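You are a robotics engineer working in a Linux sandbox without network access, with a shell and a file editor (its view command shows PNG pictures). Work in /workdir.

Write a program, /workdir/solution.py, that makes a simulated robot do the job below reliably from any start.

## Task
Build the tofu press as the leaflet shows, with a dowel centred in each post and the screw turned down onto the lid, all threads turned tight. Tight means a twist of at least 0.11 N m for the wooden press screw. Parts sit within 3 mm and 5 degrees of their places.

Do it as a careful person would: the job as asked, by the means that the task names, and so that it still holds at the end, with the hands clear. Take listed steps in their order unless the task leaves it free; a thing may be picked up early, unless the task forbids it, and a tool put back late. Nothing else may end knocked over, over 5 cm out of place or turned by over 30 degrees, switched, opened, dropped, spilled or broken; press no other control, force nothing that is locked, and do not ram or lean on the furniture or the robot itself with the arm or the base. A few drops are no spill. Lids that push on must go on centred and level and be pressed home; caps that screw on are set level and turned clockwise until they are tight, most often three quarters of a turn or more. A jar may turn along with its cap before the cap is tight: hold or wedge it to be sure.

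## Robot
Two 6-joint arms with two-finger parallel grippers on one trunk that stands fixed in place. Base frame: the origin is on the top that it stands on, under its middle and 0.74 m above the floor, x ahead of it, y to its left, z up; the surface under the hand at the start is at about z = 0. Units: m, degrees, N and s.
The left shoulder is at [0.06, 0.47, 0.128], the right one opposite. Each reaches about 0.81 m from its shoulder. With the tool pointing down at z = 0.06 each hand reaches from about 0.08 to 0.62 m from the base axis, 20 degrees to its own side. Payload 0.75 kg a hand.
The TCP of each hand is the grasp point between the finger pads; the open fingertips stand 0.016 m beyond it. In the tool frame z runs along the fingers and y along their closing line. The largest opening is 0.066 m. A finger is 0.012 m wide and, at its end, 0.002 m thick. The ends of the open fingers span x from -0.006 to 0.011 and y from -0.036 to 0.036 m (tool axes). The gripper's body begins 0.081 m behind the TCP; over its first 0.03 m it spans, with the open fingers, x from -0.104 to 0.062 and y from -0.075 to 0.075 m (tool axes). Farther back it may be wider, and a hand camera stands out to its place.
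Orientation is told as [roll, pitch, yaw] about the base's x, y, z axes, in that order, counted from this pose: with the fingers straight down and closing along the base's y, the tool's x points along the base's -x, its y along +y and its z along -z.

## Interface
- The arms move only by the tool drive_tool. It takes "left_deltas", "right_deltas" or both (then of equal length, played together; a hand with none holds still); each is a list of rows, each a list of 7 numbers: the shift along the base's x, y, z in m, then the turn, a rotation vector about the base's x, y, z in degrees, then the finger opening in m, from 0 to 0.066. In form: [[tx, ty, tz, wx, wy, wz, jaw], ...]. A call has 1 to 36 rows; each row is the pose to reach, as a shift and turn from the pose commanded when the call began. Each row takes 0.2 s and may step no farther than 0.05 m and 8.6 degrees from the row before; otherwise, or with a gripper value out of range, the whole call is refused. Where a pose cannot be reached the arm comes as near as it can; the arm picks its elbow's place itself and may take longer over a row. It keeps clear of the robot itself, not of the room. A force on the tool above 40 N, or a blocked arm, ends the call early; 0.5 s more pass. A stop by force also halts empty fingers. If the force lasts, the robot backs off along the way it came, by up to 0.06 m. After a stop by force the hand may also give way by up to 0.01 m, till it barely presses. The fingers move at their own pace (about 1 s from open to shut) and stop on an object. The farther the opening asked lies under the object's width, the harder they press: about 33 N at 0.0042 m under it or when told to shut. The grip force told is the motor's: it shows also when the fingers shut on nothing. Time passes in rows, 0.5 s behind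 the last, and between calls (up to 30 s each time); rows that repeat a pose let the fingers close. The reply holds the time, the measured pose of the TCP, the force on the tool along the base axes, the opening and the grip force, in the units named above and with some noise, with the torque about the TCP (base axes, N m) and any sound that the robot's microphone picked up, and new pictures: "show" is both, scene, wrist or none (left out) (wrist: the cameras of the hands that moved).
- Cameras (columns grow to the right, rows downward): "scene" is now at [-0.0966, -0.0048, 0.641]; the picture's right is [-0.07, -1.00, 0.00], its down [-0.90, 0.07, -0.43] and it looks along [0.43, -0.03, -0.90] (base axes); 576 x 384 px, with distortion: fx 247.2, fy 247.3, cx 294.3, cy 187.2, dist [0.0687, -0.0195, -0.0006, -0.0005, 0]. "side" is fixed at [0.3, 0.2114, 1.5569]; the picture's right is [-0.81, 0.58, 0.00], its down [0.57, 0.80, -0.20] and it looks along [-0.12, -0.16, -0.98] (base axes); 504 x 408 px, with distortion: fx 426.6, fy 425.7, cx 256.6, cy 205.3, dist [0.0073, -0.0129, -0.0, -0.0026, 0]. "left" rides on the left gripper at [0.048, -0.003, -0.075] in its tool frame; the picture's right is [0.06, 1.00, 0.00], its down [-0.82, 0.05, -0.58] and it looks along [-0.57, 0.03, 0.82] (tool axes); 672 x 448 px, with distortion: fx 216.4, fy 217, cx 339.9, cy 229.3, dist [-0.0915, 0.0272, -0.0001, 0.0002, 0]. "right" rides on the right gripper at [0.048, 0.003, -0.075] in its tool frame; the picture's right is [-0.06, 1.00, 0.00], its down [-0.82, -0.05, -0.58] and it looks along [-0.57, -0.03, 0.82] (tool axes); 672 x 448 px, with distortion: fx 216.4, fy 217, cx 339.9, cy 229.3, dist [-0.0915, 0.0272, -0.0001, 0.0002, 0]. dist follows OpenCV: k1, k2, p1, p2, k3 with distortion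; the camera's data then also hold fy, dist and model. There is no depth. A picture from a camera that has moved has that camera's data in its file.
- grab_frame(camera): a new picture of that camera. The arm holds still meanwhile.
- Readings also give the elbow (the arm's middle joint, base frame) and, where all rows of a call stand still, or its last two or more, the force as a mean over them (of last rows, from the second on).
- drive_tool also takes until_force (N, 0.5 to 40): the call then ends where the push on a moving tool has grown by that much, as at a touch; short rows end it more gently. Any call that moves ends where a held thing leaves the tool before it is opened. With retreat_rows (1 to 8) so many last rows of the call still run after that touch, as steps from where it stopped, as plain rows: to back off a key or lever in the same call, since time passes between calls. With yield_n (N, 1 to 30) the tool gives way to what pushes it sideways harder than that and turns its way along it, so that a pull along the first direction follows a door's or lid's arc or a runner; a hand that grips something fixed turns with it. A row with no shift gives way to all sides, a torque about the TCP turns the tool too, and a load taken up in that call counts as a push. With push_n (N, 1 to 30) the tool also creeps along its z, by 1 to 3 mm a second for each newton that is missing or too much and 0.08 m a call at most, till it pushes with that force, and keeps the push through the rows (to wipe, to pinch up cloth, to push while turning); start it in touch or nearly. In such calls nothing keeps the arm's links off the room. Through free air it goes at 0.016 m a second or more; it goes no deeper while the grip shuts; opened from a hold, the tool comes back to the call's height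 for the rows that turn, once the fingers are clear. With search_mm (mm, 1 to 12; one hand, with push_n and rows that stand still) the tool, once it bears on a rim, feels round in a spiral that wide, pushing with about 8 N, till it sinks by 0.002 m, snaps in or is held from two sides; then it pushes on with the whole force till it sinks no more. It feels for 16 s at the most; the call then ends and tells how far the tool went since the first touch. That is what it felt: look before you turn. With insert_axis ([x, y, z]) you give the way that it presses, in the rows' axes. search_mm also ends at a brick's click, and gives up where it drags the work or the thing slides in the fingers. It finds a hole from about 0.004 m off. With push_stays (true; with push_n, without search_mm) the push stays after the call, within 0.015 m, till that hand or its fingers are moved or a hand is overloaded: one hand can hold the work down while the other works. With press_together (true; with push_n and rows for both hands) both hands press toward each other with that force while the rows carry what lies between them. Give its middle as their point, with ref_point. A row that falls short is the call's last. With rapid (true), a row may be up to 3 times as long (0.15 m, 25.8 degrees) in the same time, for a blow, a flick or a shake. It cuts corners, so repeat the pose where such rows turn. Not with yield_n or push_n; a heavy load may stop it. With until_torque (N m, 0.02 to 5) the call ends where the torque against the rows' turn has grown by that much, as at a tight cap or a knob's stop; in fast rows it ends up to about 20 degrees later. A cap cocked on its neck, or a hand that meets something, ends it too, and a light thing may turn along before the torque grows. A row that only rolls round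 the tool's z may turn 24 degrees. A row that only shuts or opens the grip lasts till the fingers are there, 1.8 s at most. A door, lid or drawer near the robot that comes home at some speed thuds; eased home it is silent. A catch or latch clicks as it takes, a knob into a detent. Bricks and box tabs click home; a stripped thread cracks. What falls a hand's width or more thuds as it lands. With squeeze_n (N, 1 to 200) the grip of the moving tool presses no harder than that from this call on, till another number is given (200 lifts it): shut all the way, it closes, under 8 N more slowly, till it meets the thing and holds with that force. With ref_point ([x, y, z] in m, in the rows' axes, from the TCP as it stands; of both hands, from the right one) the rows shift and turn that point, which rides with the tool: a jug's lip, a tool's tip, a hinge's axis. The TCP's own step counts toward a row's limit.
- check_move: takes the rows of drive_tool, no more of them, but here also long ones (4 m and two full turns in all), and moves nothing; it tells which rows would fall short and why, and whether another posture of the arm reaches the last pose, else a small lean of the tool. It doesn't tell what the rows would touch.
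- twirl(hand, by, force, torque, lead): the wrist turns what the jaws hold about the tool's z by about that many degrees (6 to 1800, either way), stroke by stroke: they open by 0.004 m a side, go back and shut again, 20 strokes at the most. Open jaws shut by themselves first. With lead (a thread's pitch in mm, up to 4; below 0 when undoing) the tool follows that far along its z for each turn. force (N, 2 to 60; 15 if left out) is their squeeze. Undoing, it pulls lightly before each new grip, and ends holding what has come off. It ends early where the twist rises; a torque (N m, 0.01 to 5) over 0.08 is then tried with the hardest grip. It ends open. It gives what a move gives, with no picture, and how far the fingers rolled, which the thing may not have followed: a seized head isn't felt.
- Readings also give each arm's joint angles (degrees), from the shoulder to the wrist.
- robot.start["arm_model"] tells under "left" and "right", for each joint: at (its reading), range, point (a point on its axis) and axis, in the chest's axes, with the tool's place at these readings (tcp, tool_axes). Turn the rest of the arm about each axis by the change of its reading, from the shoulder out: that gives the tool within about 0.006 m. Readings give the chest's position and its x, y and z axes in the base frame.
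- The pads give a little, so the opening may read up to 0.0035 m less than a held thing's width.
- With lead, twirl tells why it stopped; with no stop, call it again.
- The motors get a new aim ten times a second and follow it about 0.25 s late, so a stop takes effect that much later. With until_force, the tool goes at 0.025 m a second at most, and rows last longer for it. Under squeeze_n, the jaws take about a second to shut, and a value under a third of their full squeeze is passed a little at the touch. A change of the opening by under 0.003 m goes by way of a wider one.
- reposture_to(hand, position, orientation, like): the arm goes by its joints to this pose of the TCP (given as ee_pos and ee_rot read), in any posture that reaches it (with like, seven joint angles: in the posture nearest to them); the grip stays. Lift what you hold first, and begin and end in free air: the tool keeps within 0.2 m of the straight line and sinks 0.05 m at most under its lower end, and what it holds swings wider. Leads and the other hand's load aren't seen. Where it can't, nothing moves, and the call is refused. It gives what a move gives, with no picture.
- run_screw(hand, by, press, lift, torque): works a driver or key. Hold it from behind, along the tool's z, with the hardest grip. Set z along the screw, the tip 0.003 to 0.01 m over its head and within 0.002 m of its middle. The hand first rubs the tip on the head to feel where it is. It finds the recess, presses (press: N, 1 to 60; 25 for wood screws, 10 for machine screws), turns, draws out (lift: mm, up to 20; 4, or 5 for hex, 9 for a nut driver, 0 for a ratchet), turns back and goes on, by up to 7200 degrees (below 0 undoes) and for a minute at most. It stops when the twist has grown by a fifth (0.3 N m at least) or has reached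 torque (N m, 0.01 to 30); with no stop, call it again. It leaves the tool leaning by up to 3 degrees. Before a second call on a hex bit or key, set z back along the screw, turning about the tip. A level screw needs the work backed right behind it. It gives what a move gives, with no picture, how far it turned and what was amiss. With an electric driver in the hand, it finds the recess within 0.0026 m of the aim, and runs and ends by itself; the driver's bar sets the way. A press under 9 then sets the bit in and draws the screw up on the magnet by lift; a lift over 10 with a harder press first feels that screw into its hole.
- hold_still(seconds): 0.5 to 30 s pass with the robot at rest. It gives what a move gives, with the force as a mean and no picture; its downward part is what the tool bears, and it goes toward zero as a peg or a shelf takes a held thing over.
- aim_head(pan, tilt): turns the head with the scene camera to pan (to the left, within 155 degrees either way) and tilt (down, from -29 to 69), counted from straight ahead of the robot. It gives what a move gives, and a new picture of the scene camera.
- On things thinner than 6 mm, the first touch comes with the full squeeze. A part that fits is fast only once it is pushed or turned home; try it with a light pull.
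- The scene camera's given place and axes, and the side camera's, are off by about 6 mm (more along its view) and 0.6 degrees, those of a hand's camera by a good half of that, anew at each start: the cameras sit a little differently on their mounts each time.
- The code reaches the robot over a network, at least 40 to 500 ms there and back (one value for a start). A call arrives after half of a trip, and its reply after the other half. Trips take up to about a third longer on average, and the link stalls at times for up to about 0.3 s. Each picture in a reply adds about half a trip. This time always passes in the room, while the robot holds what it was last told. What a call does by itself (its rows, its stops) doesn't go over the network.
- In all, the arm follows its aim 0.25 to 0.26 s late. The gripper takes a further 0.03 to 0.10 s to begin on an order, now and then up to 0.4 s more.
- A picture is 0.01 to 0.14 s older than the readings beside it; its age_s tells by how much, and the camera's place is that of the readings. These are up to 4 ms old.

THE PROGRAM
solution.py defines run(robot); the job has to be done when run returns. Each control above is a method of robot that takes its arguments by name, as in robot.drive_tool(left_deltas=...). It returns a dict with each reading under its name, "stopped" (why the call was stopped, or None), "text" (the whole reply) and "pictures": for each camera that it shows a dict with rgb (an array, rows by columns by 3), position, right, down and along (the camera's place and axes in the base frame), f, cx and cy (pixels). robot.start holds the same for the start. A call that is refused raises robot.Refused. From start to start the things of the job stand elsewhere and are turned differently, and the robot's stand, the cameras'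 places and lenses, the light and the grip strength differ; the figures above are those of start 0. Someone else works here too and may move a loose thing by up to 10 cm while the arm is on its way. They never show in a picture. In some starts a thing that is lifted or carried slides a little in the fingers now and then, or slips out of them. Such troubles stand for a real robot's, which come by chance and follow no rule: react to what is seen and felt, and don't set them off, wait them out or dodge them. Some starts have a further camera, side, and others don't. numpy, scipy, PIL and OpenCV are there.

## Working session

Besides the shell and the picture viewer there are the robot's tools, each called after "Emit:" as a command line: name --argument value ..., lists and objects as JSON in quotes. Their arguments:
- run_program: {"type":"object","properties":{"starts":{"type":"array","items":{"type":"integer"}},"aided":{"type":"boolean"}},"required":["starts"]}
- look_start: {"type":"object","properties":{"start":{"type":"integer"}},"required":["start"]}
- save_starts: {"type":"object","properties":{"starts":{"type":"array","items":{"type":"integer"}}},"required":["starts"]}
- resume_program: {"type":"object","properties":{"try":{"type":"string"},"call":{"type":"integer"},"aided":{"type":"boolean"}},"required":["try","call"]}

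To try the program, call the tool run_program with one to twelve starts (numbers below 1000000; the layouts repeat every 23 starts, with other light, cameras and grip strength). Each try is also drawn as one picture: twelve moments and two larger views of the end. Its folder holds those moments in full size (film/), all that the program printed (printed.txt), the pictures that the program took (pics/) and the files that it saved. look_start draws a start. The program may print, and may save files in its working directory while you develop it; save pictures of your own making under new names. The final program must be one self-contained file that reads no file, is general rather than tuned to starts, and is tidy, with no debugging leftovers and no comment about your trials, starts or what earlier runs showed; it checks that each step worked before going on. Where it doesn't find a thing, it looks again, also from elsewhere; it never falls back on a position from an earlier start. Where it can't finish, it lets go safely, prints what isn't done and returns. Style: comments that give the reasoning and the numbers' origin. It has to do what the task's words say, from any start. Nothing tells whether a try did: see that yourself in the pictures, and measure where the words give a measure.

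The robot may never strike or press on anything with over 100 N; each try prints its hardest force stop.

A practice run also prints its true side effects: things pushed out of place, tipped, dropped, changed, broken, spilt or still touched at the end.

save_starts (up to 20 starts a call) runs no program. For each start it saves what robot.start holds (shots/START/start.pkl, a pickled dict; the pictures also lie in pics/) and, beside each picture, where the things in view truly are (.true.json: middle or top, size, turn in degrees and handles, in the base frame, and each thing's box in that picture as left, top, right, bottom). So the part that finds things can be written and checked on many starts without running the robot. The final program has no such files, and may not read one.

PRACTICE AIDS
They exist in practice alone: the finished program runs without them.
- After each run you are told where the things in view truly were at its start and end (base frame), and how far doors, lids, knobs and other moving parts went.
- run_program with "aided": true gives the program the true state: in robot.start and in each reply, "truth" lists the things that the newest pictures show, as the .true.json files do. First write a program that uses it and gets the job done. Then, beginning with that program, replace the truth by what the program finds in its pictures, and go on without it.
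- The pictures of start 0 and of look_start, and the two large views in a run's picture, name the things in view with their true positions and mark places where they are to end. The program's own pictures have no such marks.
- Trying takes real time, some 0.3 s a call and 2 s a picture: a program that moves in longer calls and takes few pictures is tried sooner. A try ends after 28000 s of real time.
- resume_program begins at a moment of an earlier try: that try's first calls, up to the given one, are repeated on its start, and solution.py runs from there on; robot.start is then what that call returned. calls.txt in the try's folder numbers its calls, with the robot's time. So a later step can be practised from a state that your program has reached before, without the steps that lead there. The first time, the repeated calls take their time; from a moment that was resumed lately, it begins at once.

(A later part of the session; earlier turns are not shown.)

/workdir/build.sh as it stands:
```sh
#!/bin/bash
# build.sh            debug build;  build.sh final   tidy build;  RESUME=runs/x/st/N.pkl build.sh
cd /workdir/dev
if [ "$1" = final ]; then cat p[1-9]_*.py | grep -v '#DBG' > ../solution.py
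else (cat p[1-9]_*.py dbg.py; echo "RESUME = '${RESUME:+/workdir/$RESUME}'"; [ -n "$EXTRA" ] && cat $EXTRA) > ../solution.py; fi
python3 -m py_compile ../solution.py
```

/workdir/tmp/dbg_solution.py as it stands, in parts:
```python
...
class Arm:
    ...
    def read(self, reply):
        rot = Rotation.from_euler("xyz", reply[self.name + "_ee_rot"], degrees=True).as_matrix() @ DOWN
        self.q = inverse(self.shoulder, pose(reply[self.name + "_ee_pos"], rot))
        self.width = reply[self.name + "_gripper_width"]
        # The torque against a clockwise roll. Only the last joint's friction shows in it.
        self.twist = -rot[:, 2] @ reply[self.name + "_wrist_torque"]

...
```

```bash
cd /workdir && cat dev/p8_work.py
```

```text
# ---------------------------------------------------------------- looking, taking and letting go

# The left hand's survey: the camera's place, the spot of the table that it looks at, and the heading of the picture's
# top in degrees. The right hand's is its mirror image. Together they show every spot of the table from several sides.
SURVEY = [((0.30, 0.16, 0.38), (0.30, 0.02), -90), ((0.42, 0.20, 0.36), (0.30, 0.06), -150),
          ((0.30, 0.36, 0.36), (0.30, 0.08), -90), ((0.17, 0.18, 0.36), (0.30, 0.05), 0),
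          ((0.20, 0.25, 0.38), (0.15, 0.22), 0), ((0.20, 0.36, 0.38), (0.20, 0.27), -90),
          ((0.27, 0.38, 0.40), (0.32, 0.33), 0), ((0.38, 0.30, 0.38), (0.52, 0.32), 0),
          ((0.44, 0.44, 0.34), (0.44, 0.36), -90), ((0.30, 0.50, 0.38), (0.32, 0.46), -90)]
# Right fits reach a quality of 0.7 to 0.9, wrong ones stay under 0.56.
DOUBTFUL, FOUND, SURE = 0.45, 0.56, 0.72


def gaze(arm, eye, spot, heading):
    """The tool's pose that shows a spot in the upper half of the picture, clear of the fingers."""
    sight, level = unit(np.subtract(spot, eye)), turn(heading * Z) @ X
    across = -unit(level - sight * (level @ sight))
    rot = np.c_[across, np.cross(sight, across), sight] @ turn(8 * DEG * Y)
    return pose(eye - rot @ arm.mount[:3, 3], rot)


def hand_body(arm, T):
    """A gripper as something that hides things from the other hand's camera."""
    own = hand_balls(arm.width) * 1e3
    return Body(T, block_shape(*([(c - 0.9 * ball[3], c + 0.9 * ball[3]) for c in ball[:3]] for ball in own)))


def about(point, deviations):
    """The covariance of a pose whose deviations are given for a point that lies this far from its origin."""
    lever = np.eye(6)
    lever[:3, 3:] = skew(point)
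    return lever @ np.diag(deviations ** 2) @ lever.T


class Worker(Planner):
    """Keeps the planner's picture of the table true, and moves parts."""

    def __init__(self, robot):
        super().__init__(robot)
        self.robot, self.surveys, self.tried = robot, 0, None

    def other(self, arm):
        return self.arms[arm is self.arms[0]]

    def go(self, arm, T):
        arm.swing(self.route(arm, arm.joints_for(T)))

    def park(self, *arms):
        for arm in arms or self.arms:
            arm.jaw = arm.jaw if arm.held else OPEN
            home = pose([0.33, 0.44 * arm.side, 0.32], DOWN)
            if norm(gap(arm.tool, home)[:3]) > 0.02:
                self.go(arm, home)

    def survey(self):
        """Pictures of the whole table, and from them the place of everything."""
        views = []
        self.park()
        for arm in self.arms:
            for eye, spot, heading in SURVEY:
                # A later survey looks from a little elsewhere, where there is room for that.
                jitters = self.chance.uniform(-0.02, 0.02, (5 * (self.surveys > 0), 3))
                mirror = np.array([1, arm.side, 1])
                tools = [gaze(arm, eye * mirror + jitter, (*spot, 0.03) * mirror, heading * arm.side * DEG)
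                         for jitter in [*jitters, 0]]
                q = arm.joints_for(np.array(tools))
                good = (self.clearance(arm, q, OPEN) > 0.03) & (leeway(q) > 0)
                try:
                    self.go(arm, tools[np.r_[good[:-1], True].argmax()])
                    views.append(arm.look())
                except Trouble as trouble:
                    print("a picture is left out:", trouble)
            self.park(arm)
        self.surveys += 1
        if self.base.T is None:
            self.calibrate(views)
        else:
            self.find_press(views)
        self.find_all(views)

    def calibrate(self, views):
        """Sets up the arms' and the cameras' models from the first pictures; the base is the pattern for that."""
        for arm in self.arms:
            own = [view for view in views if view.arm is arm]
            if not own:
                raise Trouble(f"the {arm.name} hand has no pictures")
            find_mount(arm, own[1::3] or own)
            arm.white = table_colour(own)
        for view in views:
            view.place()
        base = Body(None, self.base.shape)
        good = calibrate(self.arms, views, base)
        log("survey", [sum(view.arm is arm for view in good) for arm in self.arms], base.T is not None and base.T[:3, 3] * 1e3)  #DBG
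        if any(sum(view.arm is arm for view in good) < 2 for arm in self.arms):
            raise Trouble("the base isn't seen well enough")
        self.base.T = base.T

    def find_press(self, views):
        """Finds the base again with all that sits in it: where it was, or else where the most wood is."""
        base, parts, believed, found = self.base, self.fitted(), self.base.T, []
        grid = table_grid((0, 0.6), (-0.4, 0.4), 0.04, 0.004)
        tally = votes(views, grid.reshape(-1, 3))
        # The table beside a tall press looks like wood from some sides, so it takes three quarters of the votes.
        wood = np.clip((4 * tally[:, :BLUE].sum(1) - 3 * tally.sum(1)) / (tally.sum(1) + 0.3), -1, 1)
        guess = best_rectangle(wood.reshape(grid.shape[:2]), grid, (0.13, 0.085), np.arange(0, 180, 6) * DEG)[1]
        guess = guess @ pose(rot=math.pi * Z * (guess[:3, 0] @ believed[:3, 0] < 0))

        def fit_from(T, views, reaches):
            self.put_base(T)
            for view in views:
                view.place()
            ties = [Link(view) for view in views] + [Tie(part, base, part.seat, spread(1, 0.7)) for part in parts]
            return Fit(views, [base] + parts, ties + [resting(base, 0.02)], reaches=reaches)

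        for start in [believed, guess] + [None] * 12:
            start = nudged(T, self.chance.normal(size=6) * spread(7, 3)) if start is None else start
            found.append((fit_from(start, best_views(views, start[:3, 3], 8), (12, 6, 3, 2)).quality(base), base.T))
            quality, T = max(found, key=lambda pair: pair[0])
            if quality > SURE + 0.08:
                break
        log("survey again", len(found), round(quality, 2), T[:3, 3] * 1e3, round(yaw_of(T) / DEG, 1))  #DBG
        if quality < FOUND:
            self.put_base(believed)
            raise Trouble("the base isn't found")
        fit_from(T, views, (6, 3, 2))
        self.put_base(base.T)

    def find_all(self, views):
        boards = [T @ pose(rot=math.pi * Z * (T[1, 0] > 0)) for T in find_boards(views)]
        self.boards = [Body(T, rack_board_shape() if T[1, 3] > 0 else cradle_board_shape()) for T in boards]
        self.leaflet = find_leaflet(views) or self.leaflet
        self.fixtures[1:] = self.boards + [self.leaflet] * bool(self.leaflet)
        known, hidden = [self.base] + [self.leaflet] * bool(self.leaflet), {}
        for part in sorted(self.parts, key=lambda part: part.seat is None):
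            if part.T is not None:
                others = [body for body in [self.base] + self.parts if body.T is not None and body is not part]
                near = best_views(views, part.T[:3, 3], 6)
                sighting = Sighting(near, part.shape, part.T, others, spread(3, 2), (4, 2), exposed=0)
                log("again", part.name, round(sighting.quality, 2), mm(gap(sighting.T, part.T)))  #DBG
                if part.seat is None:
                    part.T = sighting.T if sighting.quality > FOUND + 0.05 else None
                elif sighting.quality < 0.35:
                    hidden[part], part.T, part.seat = part.seat, None, None
                if part.T is not None:
                    known.append(part)
        missing = [part for part in self.parts if part.T is None]
        if missing:
            hull = Hull(views, (0, -0.64, 0.002), (0.72, 0.64, 0.2), known + self.fixtures[:1], self.leaflet)
            # Big parts first: what is left of the wood then shows the small ones.
            for part in sorted(missing, key=lambda part: -part.shape.size.max() - (part.name == "lid") / 15):
                sighting = best_sighting(views, part.shape, hull, known)
                log("found", part.name, sighting and (round(sighting.quality, 2), sighting.T[:3, 3] * 1e3, sighting.T[2, :3]))  #DBG
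                if sighting and sighting.quality > FOUND:
                    part.T = sighting.T
                    known.append(part)
                    hull.clear(part)
                elif part in hidden:
                    # A fitted part that is nowhere else is still in the press, behind the others.
                    part.T, part.seat = self.base.T @ hidden[part], hidden[part]
        for part in self.loose():
            part.level()

    def search(self, views, shown, ties, others, starts, settled=()):
        """Fits the first tie's part or camera from its believed pose, and from others round about if that doesn't do.

        What else is tied starts out moved along with it, but for what is settled. Returns the best fit's quality.
        """
        tie, moving, ties = ties[0], [tie.body for tie in ties], [*ties, *settled]
        bodies = [tie.body for tie in ties]
        believed, best = [body.T for body in bodies], (-1, None)
        frame = np.kron(np.eye(2), np.eye(3) if tie.parent is None else tie.parent.T[:3, :3])
        twists = self.chance.multivariate_normal(np.zeros(6), inv(tie.weight), starts) @ frame.T
        for k, twist in enumerate(twists):
            move = nudged(believed[0], twist * np.clip((k - 1) / 4, 0, 1.5)) @ inv(believed[0])
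            for body, T in zip(bodies, believed):
                body.T = move @ T if body in moving else T
            fit = Fit(views, shown, ties, others, (12, 6, 3, 2) if k else (5, 3, 2))
            # What moves together agrees in any place, and so says nothing about the place.
            fit.edges = [edges for edges in fit.edges if (edges.view in moving) != (edges.body in moving)]
            # A fit far from the belief has to be clearly better than a near one.
            miss = tie.miss()[0]
            merit = fit.quality() - 0.03 * math.sqrt(miss @ tie.weight @ miss)
            best = max(best, (merit, [body.T for body in bodies]), key=lambda pair: pair[0])
            if best[0] > SURE - 0.012 * k:
                break
        for body, T in zip(bodies, best[1] if best[0] > DOUBTFUL else believed):
            body.T = T
        self.starts, self.best = k, best[0]  #DBG
        return best[0]

    def spot(self, arm, part):
        """Finds a loose part in a new picture, relative to the hand that is about to take it."""
        before = part.T  #DBG
        view, tie = arm.look(), Tie(part, None, part.T, spread((5, 5, 2), (1.5, 1.5, 4)))
        others = self.solids(part, *self.fixtures)
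        quality = self.search([view], [part], [tie], others, 24) * colour_share([view], part, others, 0.7)
        log("spot", part.name, round(quality, 2), mm(gap(part.T, before))); show("spot", [view], [part])  #DBG
        if quality < DOUBTFUL:
            part.T = None
            raise Trouble(f"the {part.name} isn't where it was")
        part.level()

    def grip_tie(self, arm, view, slip=(0, 0, 0)):
        """The pads set a held part's place along the closing line; across it the part may slide and swivel.

        `slip` is a further deviation, as a vector in the room.
        """
        part, nominal, to_camera = arm.held, inv(arm.grasp.T), inv(arm.mount)
        slide = gap(part.grip @ pose(apply(arm.grasp.T, TIPS)), nominal @ pose(apply(arm.grasp.T, TIPS)))
        believed = pose(TIPS + slide[:3] * (1, 0, 1), slide[4] * Y) @ pose(-TIPS) @ nominal
        axes, slip = np.kron(np.eye(2), to_camera[:3, :3]), slip @ arm.tool[:3, :3] * (1, 0, 1)
        doubt = about(TIPS - believed[:3, 3], spread((3, 0.5, 3), (1, 3, 0.8)))
        doubt[:3, :3] += np.outer(slip, slip)
        return Tie(part, view, to_camera @ believed, axes @ doubt @ axes.T)

    def find_held(self, arm, views, others):
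        """Finds the held part in pictures of which the first is its own hand's.

        Where it fits poorly it may have slipped, and is looked for farther off along its length and downward.
        """
        part, own = arm.held, views[0]
        quality = self.search(views, [part], [self.grip_tie(arm, own)], others, 16)
        if quality > FOUND + 0.04:
            return
        near, found = part.T, []
        for way in (Z, near[:3, part.shape.size.argmax()]):
            found.append((self.search(views, [part], [self.grip_tie(arm, own, 0.009 * way)], others, 20), part.T))
            part.T = near
        merit, T = max(found, key=lambda pair: pair[0])
        if merit > max(quality + 0.1, FOUND + 0.04):
            part.T, part.grip = T, arm.mount @ inv(own.T) @ T
            log("  SLID", round(quality, 2), round(merit, 2), mm(gap(part.T, near)))  #DBG

    def check_hold(self, arm):
        part = arm.held
        # The pads give, and splay towards the hand, so that the opening may read well under the part's width.
        if not max(arm.grasp.width - 0.009, 0.004) < arm.width < arm.grasp.width + 0.003:
            log("width", arm.width)  #DBG
            part.T, arm.held = part.T if part is self.base else None, None
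            raise Trouble(f"the {part.name} isn't in the hand")
        part.T = arm.tool @ part.grip

    def see_grip(self, arm):
        """Finds how the part lies in the hand."""
        view, part = arm.look(), arm.held
        self.check_hold(arm)
        self.find_held(arm, [view], [])
        log("grip", part.name, round(self.best, 2), mm(gap(inv(arm.tool) @ part.T, part.grip)), arm.width); show("grip", [view], [part])  #DBG
        part.grip = inv(arm.tool) @ part.T

    def measure(self, arm, *watchers, unsure=(), swivel=0):
        """Fits the press, and the part in the hand if any, to new pictures; the poses are relative to this arm's hand.

        A watcher is placed by the press, a held part by its own hand's camera, and that hand by all that shows
        it against the press. Then all is fitted together. Unsure parts only hide things. The press may have
        turned about the fingers by `swivel` degrees. Returns the pictures.
        """
        base, parts = self.base, [part for part in self.fitted() if part not in unsure]
        press, held, views = [base] + parts, [arm.held] * bool(arm.held), [arm.look()]
        self.put_base(base.T)

        def camera_tie(view):
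            doubt = about(base.T[:3, 3] - view.T[:3, 3], spread((5, 5, 2.5), (0.8, 0.8, 1.5)))
            return Tie(view, None, view.T, doubt + about((arm.tool - view.T)[:3, 3], spread(0, (0, 0, swivel))))

        if held:
            self.check_hold(arm)
        for watcher in watchers:
            view = watcher.look()
            view.T, view.screens = nudged(view.T, watcher.bias), [hand_body(arm, arm.tool)]
            quality = self.search([view], press, [camera_tie(view)], [*held, *unsure], 30)
            log("  fit watcher", round(quality, 2), self.starts, mm(gap(view.T, watcher.tool @ watcher.mount)))  #DBG
            if quality > FOUND:
                views.append(view)
            else: show("lost", [view], press)  #DBG
        own = views[0]
        grips = [self.grip_tie(arm, own) for _ in held]
        if held:
            self.search([own], held, grips, press, 16)
            log("  fit held", round(self.best, 2), self.starts, mm(gap(inv(arm.tool) @ arm.held.T, arm.held.grip)))  #DBG
        placed = [Tie(view, None, view.T, spread(4, 1)) for view in views[1:]]
        quality = self.search(views, press + held, [camera_tie(own)] + grips, unsure, 30, placed)
        log("  fit own", round(quality, 2), self.starts, mm(gap(own.T, arm.tool @ arm.mount)))  #DBG
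        if quality < DOUBTFUL:
            show("lost", views, press + held)  #DBG
            raise Trouble("the press isn't where it was")
        if held:
            self.find_held(arm, views, [*press, *unsure])
            grips = [self.grip_tie(arm, own)]
        back = arm.tool @ arm.mount @ inv(own.T)
        for body in [*press, *held, *unsure, *views]:
            body.T = back @ body.T
        level = pose([*base.T[:2, 3], 0.02], yaw_of(base.T) * Z)
        ties = [Tie(base, None, level, spread((3, 3, 2), (0.6, 0.6, 1)))]
        ties += [Tie(view, None, view.T, spread(4, 1)) for view in views[1:]]
        ties += [Tie(part, base, part.seat, spread((1, 1, 0.7), 0.7)) for part in parts]
        # A part that is home has little play. Without this, poor views of it would add up their errors.
        ties += [Tie(part, base, part.place, spread(1.5, 1.5)) for part in parts
                 if part.name not in ("dowel", "screw") and norm(gap(part.seat, part.place)[:3]) < 0.008]
        fit = Fit(views, press + held, ties + grips, unsure, (4, 2))
        log("  fit", *[f"{b.name[:5]} {fit.quality(b):.2f}/" + "+".join(str(int(fit.support(b, v)[1])) for v in views) for b in press + held]); show("fit", views, press + held)  #DBG
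        if fit.quality() < FOUND:
            raise Trouble("the pictures of the press don't agree")
        for view in views[1:]:
            view.arm.bias = gap(level @ inv(base.T) @ view.T, view.arm.tool @ view.arm.mount)
        for part in parts:
            part.seat = inv(base.T) @ part.T
        for part in held:
            part.grip = inv(arm.tool) @ part.T
        return views

    def inspect(self, part, arm, *watchers):
        """Finds how a part that has just been let go sits in the press."""
        views = self.measure(arm, *watchers, unsure=[part])
        others, found = self.solids(part, *self.fixtures), []
        # A dowel may have slid anywhere along its hole. It lies on the beam, 1.5 mm under the hole's middle.
        slid = [part.place @ pose([0, k * 0.006, -0.0015]) for k in range(-4, 5) if part.name == "dowel"]
        for k, seat in enumerate([part.seat] + slid):
            part.T = self.base.T @ seat
            quality = self.search(views, [part], [Tie(part, None, part.T, spread(2, 2))], others, 2 if k else 16)
            found.append((quality * colour_share(views, part, others, 0.7) - 0.03 * bool(k), part.T))
        quality, part.T = max(found, key=lambda pair: pair[0])
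        part.level()
        part.seat = inv(self.base.T) @ part.T
        log("SEAT", part.name, round(quality, 2), mm(gap(inv(part.place) @ part.seat, np.eye(4))), truth(self, part)); show("seat", views, [part] + others)  #DBG
        if quality < DOUBTFUL:
            raise Trouble(f"the {part.name} isn't where it was let go")

    def watch(self, arm, part, grip, poses):
        """Puts the other hand where its camera best shows a part against the press, at the last of the poses through
        which this hand will take it. Returns the watchers: that hand or none."""
        press = [self.base] + [each for each in self.fitted() if each is not part]
        watcher, T, tools = self.other(arm), poses[-1], []
        for bearing, rise, reach, roll, drop in itertools.product(range(0, 360, 20), (15, 30, 50), (0.17, 0.23),
                                                                  (0, -60, 60, -120, 120), (0, 0.5)):
            eye = T[:3, 3] + reach * turn(bearing * DEG * Z) @ turn(-rise * DEG * Y) @ X
            tools.append(gaze(watcher, eye, T[:3, 3] * (1, 1, 1 - drop), (bearing + 180 + roll) * DEG))
        q, now = watcher.joints_for(np.array(tools)), arm.q
        q = q[leeway(q) > 4 * DEG]
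        working = [each @ inv(grip) @ pose(-back * Z) for each in poses for back in (0, arm.grasp.back)]
        for arm.q in [now, *arm.joints_for(np.array(working))]:
            q = q[self.clearance(watcher, q, OPEN) > 0.025] if len(q) else q
        arm.q = now
        moving = [Body(each, part.shape) for each in poses]
        q = q[distance(*balls(watcher, q, OPEN), moving) > 0.025] if len(q) else q

        def knowledge(view, tool):
            """What a camera would tell of the press and of the part."""
            view.T, bodies = tool @ view.arm.mount, press + moving[-1:]
            each = [Edges(view, body, bodies, 0).information(T[:3, 3]) for body in bodies]
            return sum(each[:-1]) + np.diag(1 / spread(30, 10) ** 2), each[-1] + np.diag(1 / spread(30, 10) ** 2)

        def joined(a, b):
            return inv(inv(a) + inv(b))

        own, view = joined(*knowledge(copy.copy(arm.view), T @ inv(grip))), copy.copy(watcher.view)
        view.screens = [hand_body(arm, T @ inv(grip))]
        q = self.chance.permutation(q)[:90]
        # The doubt that a view leaves is how far, squared and on average, the part's points could be off.
        levers = np.array([np.c_[np.eye(3), -skew(point)] for point in part.shape.skin @ T[:3, :3].T])
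        moment = np.einsum("nik,nil->kl", levers, levers) / len(levers)
        doubts = [np.trace(np.linalg.solve(0.3 * own + joined(*knowledge(view, watcher.tool_at(each))), moment))
                  for each in q]
        for k in np.argsort(doubts)[:4]:
            try:
                watcher.jaw, watcher.bias = OPEN, np.zeros(6)
                watcher.swing(self.route(watcher, q[k]))
                log("watch", len(q), round(doubts[k] ** 0.5 * 1e3, 2), q[k] / DEG)  #DBG
                return [watcher]
            except Trouble:
                pass
        return []

    def take_hold(self, part, arm, grasp, see):
        """Goes to a part, finds it again from near by with `see`, and shuts the fingers on it."""
        arm.jaw, self.tried = grasp.opening, grasp
        self.go(arm, part.T @ grasp.T @ pose(-grasp.back * Z))
        for _ in range(3):
            see()
            if norm((inv(part.T @ grasp.T) @ arm.tool)[:2, 3]) < 0.005:
                break
            arm.line(part.T @ grasp.T @ pose(-grasp.back * Z))
        arm.line(part.T @ grasp.T @ pose(-0.022 * Z))
        see()
        try:
            arm.line(part.T @ grasp.T, 0.006)
        except Trouble:
            # Near its own foot the arm may stop a little short, with the part between the pads all the same.
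            if norm(gap(part.T @ grasp.T, arm.tool)[:3]) > 0.007:
                raise
        log("at grasp", part.name, mm(gap(inv(part.T @ grasp.T) @ arm.tool, np.eye(4))))  #DBG
        self.shut_on(part, arm, grasp)

    def shut_on(self, part, arm, grasp):
        arm.grasp = grasp
        arm.grip(0)
        arm.held, part.grip = part, inv(grasp.T)
        self.check_hold(arm)

    def pick(self, part, arm, grasp):
        def room(lift):
            q = arm.joints_for(shifted(arm.tool, lift)[None])
            return min(self.clearance(arm, q, arm.width, load=True)[0], leeway(q)[0] / 10)

        part.has_sat, part.place, self.least_room = False, None, LEAST_ROOM
        self.take_hold(part, arm, grasp, lambda: self.spot(arm, part))
        arm.line(shifted(arm.tool, max(self.lifts(part, part.T), key=room)), 0.008)
        self.see_grip(arm)

    def carry(self, arm, T):
        self.go(arm, T @ inv(arm.held.grip))
        self.check_hold(arm)

    def steer(self, arm, T, pace=0.006, pressing=False):
        arm.line(T @ inv(arm.held.grip), pace, pressing)

    def let_go(self, arm, leave=True):
        part = arm.held
        arm.relax()
        arm.grip(arm.grasp.opening)
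        part.T, arm.held = arm.tool @ part.grip, None
        if leave:
            arm.line(arm.tool @ pose(-arm.grasp.back * Z), 0.008)

    def set_down(self, arm, T):
        part = arm.held
        self.carry(arm, shifted(T, 0.03 * Z))
        self.see_grip(arm)
        self.steer(arm, shifted(T, -0.003 * Z))
        self.let_go(arm)
        part.T = T
        self.spot(arm, part)

    def put_away(self, arm):
        """Sets the held part down on a free spot near by, upright if it can be."""
        part = arm.held
        for stance in (np.eye(3), part.stance()):
            spots = list(itertools.islice(self.free_spots(part, stance), 200))
            ratings = [self.rate_resting(arm, [arm.grasp], part, T)[0] - 2 * norm(gap(T, part.T)[:3]) for T in spots]
            if max(ratings, default=-np.inf) > -np.inf:
                return self.set_down(arm, spots[int(np.argmax(ratings))])
        raise Trouble(f"there is no room to set the {part.name} down")

    def lower(self, arm):
        """Lowers the held part straight onto whatever is under it, and lets go."""
        drops = np.arange(0, 0.4, 0.002)
        q = arm.joints_for(np.array([shifted(arm.tool, -drop * Z) for drop in drops]))
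        free = (self.clearance(arm, q, arm.jaw, load=True) > 0) & (leeway(q) > 0)
        try:
            arm.line(shifted(arm.tool, -drops[free.argmin()] * Z), 0.006)
        finally:
            self.let_go(arm)

    def withdraw(self, arm):
        """Takes an empty hand out from between the things, the way its fingers point or else straight up."""
        if arm.jaw == 0:
            arm.grip(arm.grasp.opening)
        # Nothing on the table is as high as 0.24 m.
        ways = (-arm.tool[:3, 2], Z) if arm.tool[2, 3] < 0.27 else ()
        for back, way in itertools.product((BACK_OFF, BACK_OFF / 2), ways):
            T = shifted(arm.tool, back * way)
            path = arm.path_to(T)
            now, then = self.clearance(arm, np.array([arm.q, path[-1]]), arm.jaw)
            if leeway(path).min() > -4 * DEG and then >= min(now, 0.02):
                return arm.line(T, 0.008)

    def drag(self, arm, grasp, poses):
        """Slides the base along poses, with the held side just eased off the table.

        Friction holds the soft arm back and twists the base in the pads, by up to 30 degrees. So it goes by stages of
        30 mm or 11 degrees, and the hand goes on by what is seen to be left.
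        """
        base, press = self.base, [self.base] + self.fitted()

        def slide(goal):
            T = goal @ inv(base.T) @ arm.tool_at(arm.aim)
            if self.clearance(arm, arm.joints_for(T[None]), arm.width, press)[0] < 0.002:
                raise Trouble("there is no room for the hand")
            arm.line(T, 0.006, pressing=True)
            self.put_base(arm.tool @ base.grip)
            self.measure(arm, swivel=5)
            self.put_base(base.T)
            base.grip, miss = inv(arm.tool) @ base.T, gap(goal, base.T)
            log("  dragging", mm(miss), round(yaw_of(inv(base.grip) @ inv(grasp.T)) / DEG), arm.width)  #DBG
            return max(norm(miss[:3]) / 0.005, abs(miss[5]) / (2 * DEG))

        self.take_hold(base, arm, grasp, lambda: self.measure(arm))
        self.put_base(base.T)
        arm.held, base.grip, arm.aim = None, inv(arm.tool) @ base.T, arm.joints_for(shifted(arm.tool, 0.0005 * Z))
        try:
            for goal, tolerance in [(T, 2.5) for T in poses[3:-2:3]] + [(poses[-1], 1)]:
                for _ in range(3):
                    if slide(goal) < tolerance:
                        break
        except Trouble as trouble:
            print("the base is let go early:", trouble)
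        self.put_base(arm.tool @ base.grip)
        arm.relax()
        arm.grip(grasp.opening)
        arm.line(arm.tool @ pose(-BACK_OFF * Z), 0.008)
        self.measure(arm, swivel=5)
```

```bash
cd /workdir && diff dev_bak_035/p9_job.py dev/p9_job.py | grep '^<' | cut -c1-170; cat tmp/h11.py | head -40; cat tmp/h20.py | head -40; cat tmp/lg.sh
```

```text
<         self.tight, self.reviewed, self.drags, self.idle_twists = False, False, 0, []
<         part.has_sat, part.seat = True, inv(self.base.T) @ arm.tool @ part.grip
<     def refit(self, step, part):
<         """Takes hold of a part where it sits in the press, and fits it anew."""
<         if np.max(ratings) > -np.inf:
<             arm = self.arms[hand]
<             self.take_hold(part, arm, ways[way], lambda: self.inspect(part, arm))
<             part.seat = None
<     def review(self, dowel):
<         """Looks at a dowel from as nearly straight above as an arm can, where both its ends show against the post."""
<         middle = dowel.T[:3, 3]
<         for lean, arm in itertools.product((0, -15, 15, -30, 30), self.arms):
<             eye = middle + 0.15 * self.base.T[:3, :3] @ turn(lean * DEG * Y) @ Z
<             q = arm.joints_for(np.array([gaze(arm, eye, middle, heading) for heading in np.arange(0, 360, 15) * DEG]))
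<             merit = np.minimum(leeway(q) / (4 * DEG), self.clearance(arm, q, OPEN) / 0.018)
<             if merit.max() > 1:
<                 arm.swing(self.route(arm, q[merit.argmax()]))
<                 self.inspect(dowel, arm)
<                 return self.park(arm)
<             # A covered part is seen less well, and is taken again only if it is clearly off.
<             buried = any(part.name == step.cover for part in self.fitted())
<             for part in parts:
<                 if part.seat is not None and part.refits < 4:
<                     if not self.tight if step.name == "screw" else self.misfit(part) > (1.6 if buried else 1):
<                         self.refit(step, part)
<                         return False
<         # Turning the screw rocks the beam, which walks the posts outward by up to 3 mm.
<         for post in self.kinds["post"]:
<             if post.pushes < (3 if abs(post.seat[0, 3]) - abs(post.place[0, 3]) > 0.0013 else 1):
<                 self.push_home(post)
<                 return False
<         if self.reviewed:
<             return True
<         # The dowels lie loose on the beam, and may have crept while the screw was turned.
<         self.reviewed = True
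<         for dowel in self.kinds["dowel"]:
<             self.review(dowel)
<         return False
<                   if part.seat is None or self.misfit(part) > 1.7]
# final true offsets of all parts (aided runs): worst position errors in the base frame
exec(open('/workdir/tmp/st.py').read())
want={'long':[(0,45,45),(0,-45,45)],'short':[(60,0,47.5),(-60,0,47.5)],'lid':[(0,0,57.5)],'post':[(112,0,68),(-112,0,68)],'press beam':[(0,0,115)],'dowel':[(112,0,126),(-112,0,126)],'screw':[(0,0,135)]}
for pre in sys.argv[1:]:
  for d in sorted(glob.glob(f'/workdir/runs/{pre}_*')):
    R=loadall(d+'/replies.pkl'); last={}
    for n,name,kw,o in R[-60:]:
        tr=o.get('truth') or []; b=[t for t in tr if 'base' in t['name']]
        if not b: continue
        B=pose(b[0]['centre'],b[0]['yaw']*DEG*Z)
        if B[0,0]<0: B=B@pose(rot=Z*math.pi)
        for t in tr:
            for k,W in want.items():
                if k in t['name']:
                    P=apply(inv(B),t['centre'])*1e3; i=int(np.argmin([norm(P-w) for w in W])); last[k[-5:],i]=P-W[i]
    print(d[-12:],' '.join(f'{k}{i}:({v[0]:.1f},{v[1]:.1f})' for (k,i),v in sorted(last.items()) if norm(v)>1.6))
import re,sys,glob
for d in sorted(sum((glob.glob(f'/workdir/runs/{r}_start*') for r in sys.argv[1:]),[])):
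    out=[];on=False
    for l in open(d+'/log.txt'):
        l=l.replace('np.float64','')
        num=lambda s:[float(x) for x in re.findall(r'-?\d+\.?\d*',s)]
        if 'REFIT dowel' in l: on=True; out.append('\n   '+l.split()[0]+' RE'+l.split()[4])
        elif 'MARK' in l: on=False
        if 'PLAN screw' in l: out.append('\n   SCREW')
        if 'POKE' in l: out.append('POKE')
        if 'SEAT dowel' in l:
            m=re.search(r'dowel (\S+) \[(.*?)\] err \[(.*?)\]',l)
            if m: out.append(('s' if on else '\n   V')+f'{num(m[2])[1]:+.1f}(e{num(m[3])[1]:+.0f},q{m[1][1:]})')
        if on and ' watch ' in l: out.append('w'+l.split()[4])
        if on and '  off ' in l:
            m=re.search(r'\] (\S+) err \[(.*?)\]',l)
            if m: out.append(f'[{float(m[1]):+.1f}e{num(m[2])[1]:+.0f}]')
    print(d[-12:],*out)
#!/bin/bash
# lg.sh run [from call] : log without fit lines
sed 's/np.float64//g' /workdir/runs/$1/log.txt | awk -v n=${2:-0} '($1+0>=n)||($1!~/^[0-9]+$/)' | grep -v -E "${3:-  fit }" | cut -c1-${4:-150}
```

```bash
cd /workdir && ./build.sh && cp solution.py tmp/dbg_solution.py && python3 -c "import ast;ast.parse(open('solution.py').read())" && df -h /workdir | tail -1 && free -m | head -2
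```

```text
/dev/vda        252G   12G   70G  15% /
               total        used        free      shared  buff/cache   available
Mem:            3984         439        3352          13         482        3545
```

Emit:
run_program --starts '[152,154,155,156,157,158,159]' --aided true

```text
start 152: the program ran to its end; ended at 1535 s after 801 calls; force stops 0; side effects: none; picture: runs/036_start152/film.png
truly, at the start (base frame, m): tofu press base middle [0.199, 0.077, 0.02], turned -96.0 degrees; long mould side middle [0.416, 0.473, 0.04], turned -97.0 degrees; short mould side middle [0.293, 0.497, 0.038], turned -97.0 degrees; press post middle [0.362, -0.085, 0.082], turned -128.0 degrees; beam dowel middle [0.34, -0.179, 0.024], turned -90.0 degrees; long mould side middle [0.357, 0.48, 0.04], turned -97.0 degrees; short mould side middle [0.234, 0.504, 0.038], turned -97.0 degrees; press post middle [0.314, -0.424, 0.092], turned -16.0 degrees; beam dowel middle [0.34, -0.249, 0.024], turned -90.0 degrees; mould lid middle [0.39, 0.081, 0.038], turned 27.0 degrees; press beam middle [0.226, -0.222, 0.031], turned 102.0 degrees; wooden press screw middle [0.504, -0.453, 0.039], turned 30.0 degrees; blue draining board middle [0.355, -0.28, 0.018], turned -90.0 degrees; tofu press leaflet middle [0.6, 0.116, 0.133], turned -98.0 degrees; blue draining board middle [0.316, 0.429, 0.011], turned -97.0 degrees
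truly, at the end (base frame, m): tofu press base middle [0.251, -0.006, 0.02], turned 174.0 degrees; long mould side middle [0.256, 0.038, 0.065], turned 174.0 degrees; short mould side middle [0.192, -0.001, 0.068], turned -96.0 degrees; press post middle [0.14, 0.004, 0.088], turned -6.0 degrees; beam dowel middle [0.363, -0.016, 0.146], turned -6.0 degrees; long mould side middle [0.247, -0.052, 0.065], turned -6.0 degrees; short mould side middle [0.311, -0.013, 0.068], turned 84.0 degrees; press post middle [0.363, -0.017, 0.088], turned -6.0 degrees; beam dowel middle [0.14, 0.004, 0.146], turned 174.0 degrees; mould lid middle [0.251, -0.007, 0.078], turned -6.0 degrees; press beam middle [0.252, -0.006, 0.135], turned 174.0 degrees; wooden press screw middle [0.252, -0.006, 0.155], turned 117.0 degrees; blue draining board middle [0.316, 0.429, 0.011], turned -97.0 degrees; blue draining board middle [0.355, -0.28, 0.018], turned -90.0 degrees
403 trouble: the beam isn't where it was
801 The press is built and its screw is tight.
801 1534s END cpu 200

start 154: the program ran to its end; ended at 1276 s after 704 calls; force stops 0; side effects: none; picture: runs/036_start154/film.png
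truly, at the start (base frame, m): tofu press base middle [0.288, 0.029, 0.02], turned -64.0 degrees; long mould side middle [0.417, 0.469, 0.04], turned -87.0 degrees; short mould side middle [0.291, 0.472, 0.038], turned -87.0 degrees; press post middle [0.543, -0.372, 0.082], turned -66.0 degrees; beam dowel middle [0.34, -0.229, 0.024], turned -90.0 degrees; long mould side middle [0.357, 0.465, 0.04], turned -87.0 degrees; short mould side middle [0.231, 0.468, 0.038], turned -87.0 degrees; press post middle [0.367, -0.436, 0.092], turned -130.0 degrees; beam dowel middle [0.34, -0.299, 0.024], turned -90.0 degrees; mould lid middle [0.267, 0.333, 0.048], turned 176.0 degrees; press beam middle [0.195, -0.338, 0.021], turned -82.0 degrees; wooden press screw middle [0.385, -0.516, 0.039], turned -138.0 degrees; blue draining board middle [0.325, 0.408, 0.011], turned -87.0 degrees; tofu press leaflet middle [0.618, 0.032, 0.133], turned -89.0 degrees; blue draining board middle [0.355, -0.33, 0.018], turned -90.0 degrees
truly, at the end (base frame, m): tofu press base middle [0.26, -0.005, 0.02], turned 1.0 degrees; long mould side middle [0.26, 0.04, 0.065], turned 1.0 degrees; short mould side middle [0.201, -0.006, 0.068], turned -90.0 degrees; press post middle [0.148, -0.006, 0.088], turned 0.0 degrees; beam dowel middle [0.372, -0.004, 0.146], turned 0.0 degrees; long mould side middle [0.261, -0.05, 0.065], turned 1.0 degrees; short mould side middle [0.321, -0.004, 0.068], turned 91.0 degrees; press post middle [0.372, -0.004, 0.088], turned 1.0 degrees; beam dowel middle [0.148, -0.006, 0.146], turned -179.0 degrees; mould lid middle [0.26, -0.005, 0.078], turned 1.0 degrees; press beam middle [0.26, -0.005, 0.135], turned 0.0 degrees; wooden press screw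 middle [0.26, -0.005, 0.155], turned -53.0 degrees; blue draining board middle [0.325, 0.408, 0.011], turned -87.0 degrees; blue draining board middle [0.355, -0.329, 0.018], turned -90.0 degrees
651 trouble: the press isn't where it was
704 The press is built and its screw is tight.
704 1276s END cpu 173

start 155: the program ran to its end; ended at 1278 s after 695 calls; force stops 0; side effects: none; picture: runs/036_start155/film.png
truly, at the start (base frame, m): tofu press base middle [0.218, 0.069, 0.02], turned 147.0 degrees; long mould side middle [0.401, 0.486, 0.04], turned -90.0 degrees; short mould side middle [0.276, 0.496, 0.038], turned -90.0 degrees; press post middle [0.377, -0.341, 0.092], turned -81.0 degrees; beam dowel middle [0.283, -0.171, 0.024], turned -85.0 degrees; long mould side middle [0.341, 0.486, 0.04], turned -90.0 degrees; short mould side middle [0.216, 0.496, 0.038], turned -90.0 degrees; press post middle [0.315, -0.333, 0.092], turned -84.0 degrees; beam dowel middle [0.289, -0.241, 0.024], turned -85.0 degrees; mould lid middle [0.203, 0.314, 0.048], turned -140.0 degrees; press beam middle [0.118, -0.246, 0.021], turned 71.0 degrees; wooden press screw middle [0.463, -0.287, 0.039], turned 110.0 degrees; blue draining board middle [0.305, 0.431, 0.011], turned -90.0 degrees; blue draining board middle [0.306, -0.27, 0.018], turned -85.0 degrees; tofu press leaflet middle [0.568, 0.058, 0.133], turned -91.0 degrees
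truly, at the end (base frame, m): tofu press base middle [0.245, -0.006, 0.02], turned 179.0 degrees; long mould side middle [0.244, -0.051, 0.065], turned -1.0 degrees; short mould side middle [0.185, -0.006, 0.068], turned -91.0 degrees; press post middle [0.134, -0.004, 0.088], turned -1.0 degrees; beam dowel middle [0.358, -0.007, 0.146], turned -1.0 degrees; long mould side middle [0.245, 0.039, 0.065], turned -1.0 degrees; short mould side middle [0.305, -0.007, 0.068], turned -91.0 degrees; press post middle [0.357, -0.007, 0.088], turned 180.0 degrees; beam dowel middle [0.133, -0.003, 0.146], turned -1.0 degrees; mould lid middle [0.246, -0.007, 0.078], turned 179.0 degrees; press beam middle [0.245, -0.006, 0.135], turned 179.0 degrees; wooden press screw middle [0.245, -0.006, 0.155], turned 126.0 degrees; blue draining board middle [0.304, 0.431, 0.011], turned -90.0 degrees; blue draining board middle [0.306, -0.27, 0.018], turned -85.0 degrees
695 The press is built and its screw is tight.
695 1278s END cpu 208

start 156: the program ran to its end; ended at 1735 s after 801 calls; force stops 0; side effects: none; picture: runs/036_start156/film.png
truly, at the start (base frame, m): tofu press base middle [0.305, 0.043, 0.02], turned -82.0 degrees; long mould side middle [0.412, 0.451, 0.04], turned -89.0 degrees; short mould side middle [0.287, 0.458, 0.038], turned -89.0 degrees; press post middle [0.335, -0.474, 0.092], turned 59.0 degrees; beam dowel middle [0.357, -0.228, 0.024], turned -92.0 degrees; long mould side middle [0.352, 0.45, 0.04], turned -89.0 degrees; short mould side middle [0.227, 0.457, 0.038], turned -89.0 degrees; press post middle [0.443, -0.309, 0.092], turned 151.0 degrees; beam dowel middle [0.355, -0.298, 0.024], turned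 -92.0 degrees; mould lid middle [0.157, 0.307, 0.043], turned -94.0 degrees; press beam middle [0.18, -0.345, 0.022], turned -11.0 degrees; wooden press screw middle [0.243, -0.135, 0.039], turned -6.0 degrees; blue draining board middle [0.319, 0.394, 0.011], turned -89.0 degrees; tofu press leaflet middle [0.599, 0.112, 0.133], turned -94.0 degrees; blue draining board middle [0.369, -0.33, 0.018], turned -92.0 degrees
truly, at the end (base frame, m): tofu press base middle [0.258, -0.006, 0.02], turned 0.0 degrees; long mould side middle [0.258, 0.039, 0.065], turned 0.0 degrees; short mould side middle [0.198, -0.006, 0.068], turned -91.0 degrees; press post middle [0.369, -0.007, 0.088], turned 180.0 degrees; beam dowel middle [0.37, -0.007, 0.146], turned 0.0 degrees; long mould side middle [0.257, -0.051, 0.065], turned 0.0 degrees; short mould side middle [0.318, -0.006, 0.068], turned 90.0 degrees; press post middle [0.146, -0.005, 0.088], turned -180.0 degrees; beam dowel middle [0.145, -0.004, 0.146], turned -1.0 degrees; mould lid middle [0.257, -0.004, 0.078], turned 0.0 degrees; press beam middle [0.257, -0.006, 0.135], turned 179.0 degrees; wooden press screw middle [0.257, -0.006, 0.155], turned 68.0 degrees; blue draining board middle [0.318, 0.394, 0.011], turned -89.0 degrees; blue draining board middle [0.369, -0.33, 0.018], turned -92.0 degrees
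268 trouble: the left hand stopped: stopped in row 12 (left hand): the held thing left the tool; the commanded pose is now the measured one
269 while clearing up: the lid isn't in the hand
801 The press is built and its screw is tight.
801 1735s END cpu 161

start 157: the program ran to its end; ended at 1329 s after 740 calls; force stops 0; side effects: none; picture: runs/036_start157/film.png
truly, at the start (base frame, m): tofu press base middle [0.325, 0.039, 0.02], turned 6.0 degrees; long mould side middle [0.379, 0.495, 0.04], turned -90.0 degrees; short mould side middle [0.254, 0.506, 0.038], turned -90.0 degrees; press post middle [0.235, -0.398, 0.092], turned 174.0 degrees; beam dowel middle [0.302, -0.188, 0.024], turned -93.0 degrees; long mould side middle [0.319, 0.495, 0.04], turned -90.0 degrees; short mould side middle [0.194, 0.506, 0.038], turned -90.0 degrees; press post middle [0.326, -0.426, 0.092], turned 157.0 degrees; beam dowel middle [0.299, -0.258, 0.024], turned -93.0 degrees; mould lid middle [0.084, 0.244, 0.038], turned -91.0 degrees; press beam middle [0.121, -0.214, 0.015], turned -101.0 degrees; wooden press screw middle [0.469, -0.306, 0.039], turned -173.0 degrees; tofu press leaflet middle [0.58, 0.057, 0.133], turned -90.0 degrees; blue draining board middle [0.283, 0.44, 0.011], turned -90.0 degrees; blue draining board middle [0.312, -0.289, 0.018], turned -93.0 degrees
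truly, at the end (base frame, m): tofu press base middle [0.251, -0.006, 0.02], turned -2.0 degrees; long mould side middle [0.254, 0.039, 0.065], turned 178.0 degrees; short mould side middle [0.192, -0.003, 0.068], turned -93.0 degrees; press post middle [0.363, -0.011, 0.088], turned 177.0 degrees; beam dowel middle [0.362, -0.011, 0.146], turned -1.0 degrees; long mould side middle [0.25, -0.051, 0.065], turned 177.0 degrees; short mould side middle [0.312, -0.009, 0.068], turned 87.0 degrees; press post middle [0.14, 0.0, 0.088], turned 178.0 degrees; beam dowel middle [0.139, 0.0, 0.146], turned -3.0 degrees; mould lid middle [0.252, -0.005, 0.078], turned -2.0 degrees; press beam middle [0.251, -0.006, 0.135], turned 177.0 degrees; wooden press screw middle [0.251, -0.006, 0.155], turned 130.0 degrees; blue draining board middle [0.282, 0.44, 0.011], turned -90.0 degrees; blue draining board middle [0.312, -0.289, 0.018], turned -93.0 degrees
740 The press is built and its screw is tight.
740 1329s END cpu 228

start 158: the program ran to its end; ended at 1740 s after 916 calls; force stops 0; side effects: none; picture: runs/036_start158/film.png
truly, at the start (base frame, m): tofu press base middle [0.4, -0.005, 0.02], turned -77.0 degrees; long mould side middle [0.456, 0.398, 0.04], turned -93.0 degrees; short mould side middle [0.331, 0.414, 0.038], turned -93.0 degrees; press post middle [0.437, -0.472, 0.092], turned -36.0 degrees; beam dowel middle [0.43, -0.287, 0.024], turned -100.0 degrees; long mould side middle [0.396, 0.4, 0.04], turned -93.0 degrees; short mould side middle [0.271, 0.417, 0.038], turned -93.0 degrees; press post middle [0.439, -0.399, 0.092], turned -75.0 degrees; beam dowel middle [0.418, -0.356, 0.024], turned -100.0 degrees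; mould lid middle [0.293, 0.233, 0.048], turned -156.0 degrees; press beam middle [0.281, -0.313, 0.025], turned 96.0 degrees; wooden press screw middle [0.234, -0.076, 0.039], turned -175.0 degrees; blue draining board middle [0.358, 0.347, 0.011], turned -93.0 degrees; blue draining board middle [0.428, -0.389, 0.018], turned -100.0 degrees; tofu press leaflet middle [0.63, 0.037, 0.133], turned -91.0 degrees
truly, at the end (base frame, m): tofu press base middle [0.25, -0.008, 0.02], turned -1.0 degrees; long mould side middle [0.25, -0.054, 0.065], turned -1.0 degrees; short mould side middle [0.311, -0.01, 0.068], turned 89.0 degrees; press post middle [0.362, -0.011, 0.088], turned -1.0 degrees; beam dowel middle [0.363, -0.011, 0.146], turned -2.0 degrees; long mould side middle [0.252, 0.036, 0.065], turned -1.0 degrees; short mould side middle [0.19, -0.007, 0.068], turned 89.0 degrees; press post middle [0.139, -0.006, 0.088], turned -1.0 degrees; beam dowel middle [0.139, -0.005, 0.146], turned -1.0 degrees; mould lid middle [0.25, -0.007, 0.078], turned 179.0 degrees; press beam middle [0.25, -0.008, 0.135], turned 178.0 degrees; wooden press screw middle [0.25, -0.008, 0.155], turned 5.0 degrees; blue draining board middle [0.358, 0.347, 0.011], turned -93.0 degrees; blue draining board middle [0.428, -0.389, 0.018], turned -100.0 degrees
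492 trouble: the beam doesn't find its way in
916 The press is built and its screw is tight.
916 1740s END cpu 185

start 159: the program ran to its end; ended at 1193 s after 696 calls; force stops 0; side effects: none; picture: runs/036_start159/film.png
truly, at the start (base frame, m): tofu press base middle [0.216, -0.038, 0.02], turned 180.0 degrees; long mould side middle [0.458, 0.43, 0.04], turned -97.0 degrees; short mould side middle [0.335, 0.454, 0.038], turned -97.0 degrees; press post middle [0.373, -0.357, 0.092], turned 38.0 degrees; beam dowel middle [0.35, -0.242, 0.024], turned -87.0 degrees; long mould side middle [0.398, 0.437, 0.04], turned -97.0 degrees; short mould side middle [0.275, 0.461, 0.038], turned -97.0 degrees; press post middle [0.169, -0.277, 0.082], turned 50.0 degrees; beam dowel middle [0.354, -0.312, 0.024], turned -87.0 degrees; mould lid middle [0.309, 0.277, 0.048], turned -52.0 degrees; press beam middle [0.27, -0.347, 0.033], turned -87.0 degrees; wooden press screw middle [0.397, -0.435, 0.049], turned -143.0 degrees; tofu press leaflet middle [0.625, 0.015, 0.133], turned -90.0 degrees; blue draining board middle [0.357, 0.386, 0.011], turned -97.0 degrees; blue draining board middle [0.37, -0.342, 0.018], turned -87.0 degrees
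truly, at the end (base frame, m): tofu press base middle [0.253, -0.003, 0.02], turned -179.0 degrees; long mould side middle [0.252, 0.043, 0.065], turned -179.0 degrees; short mould side middle [0.313, -0.002, 0.068], turned 91.0 degrees; press post middle [0.364, -0.001, 0.088], turned 1.0 degrees; beam dowel middle [0.364, -0.001, 0.146], turned 0.0 degrees; long mould side middle [0.254, -0.048, 0.065], turned 1.0 degrees; short mould side middle [0.193, -0.004, 0.068], turned 91.0 degrees; press post middle [0.141, -0.004, 0.088], turned -179.0 degrees; beam dowel middle [0.141, -0.003, 0.146], turned 0.0 degrees; mould lid middle [0.253, -0.002, 0.078], turned -179.0 degrees; press beam middle [0.253, -0.003, 0.135], turned 1.0 degrees; wooden press screw middle [0.253, -0.003, 0.155], turned 10.0 degrees; blue draining board middle [0.357, 0.386, 0.011], turned -97.0 degrees; blue draining board middle [0.37, -0.342, 0.018], turned -87.0 degrees
696 The press is built and its screw is tight.
696 1193s END cpu 124
```

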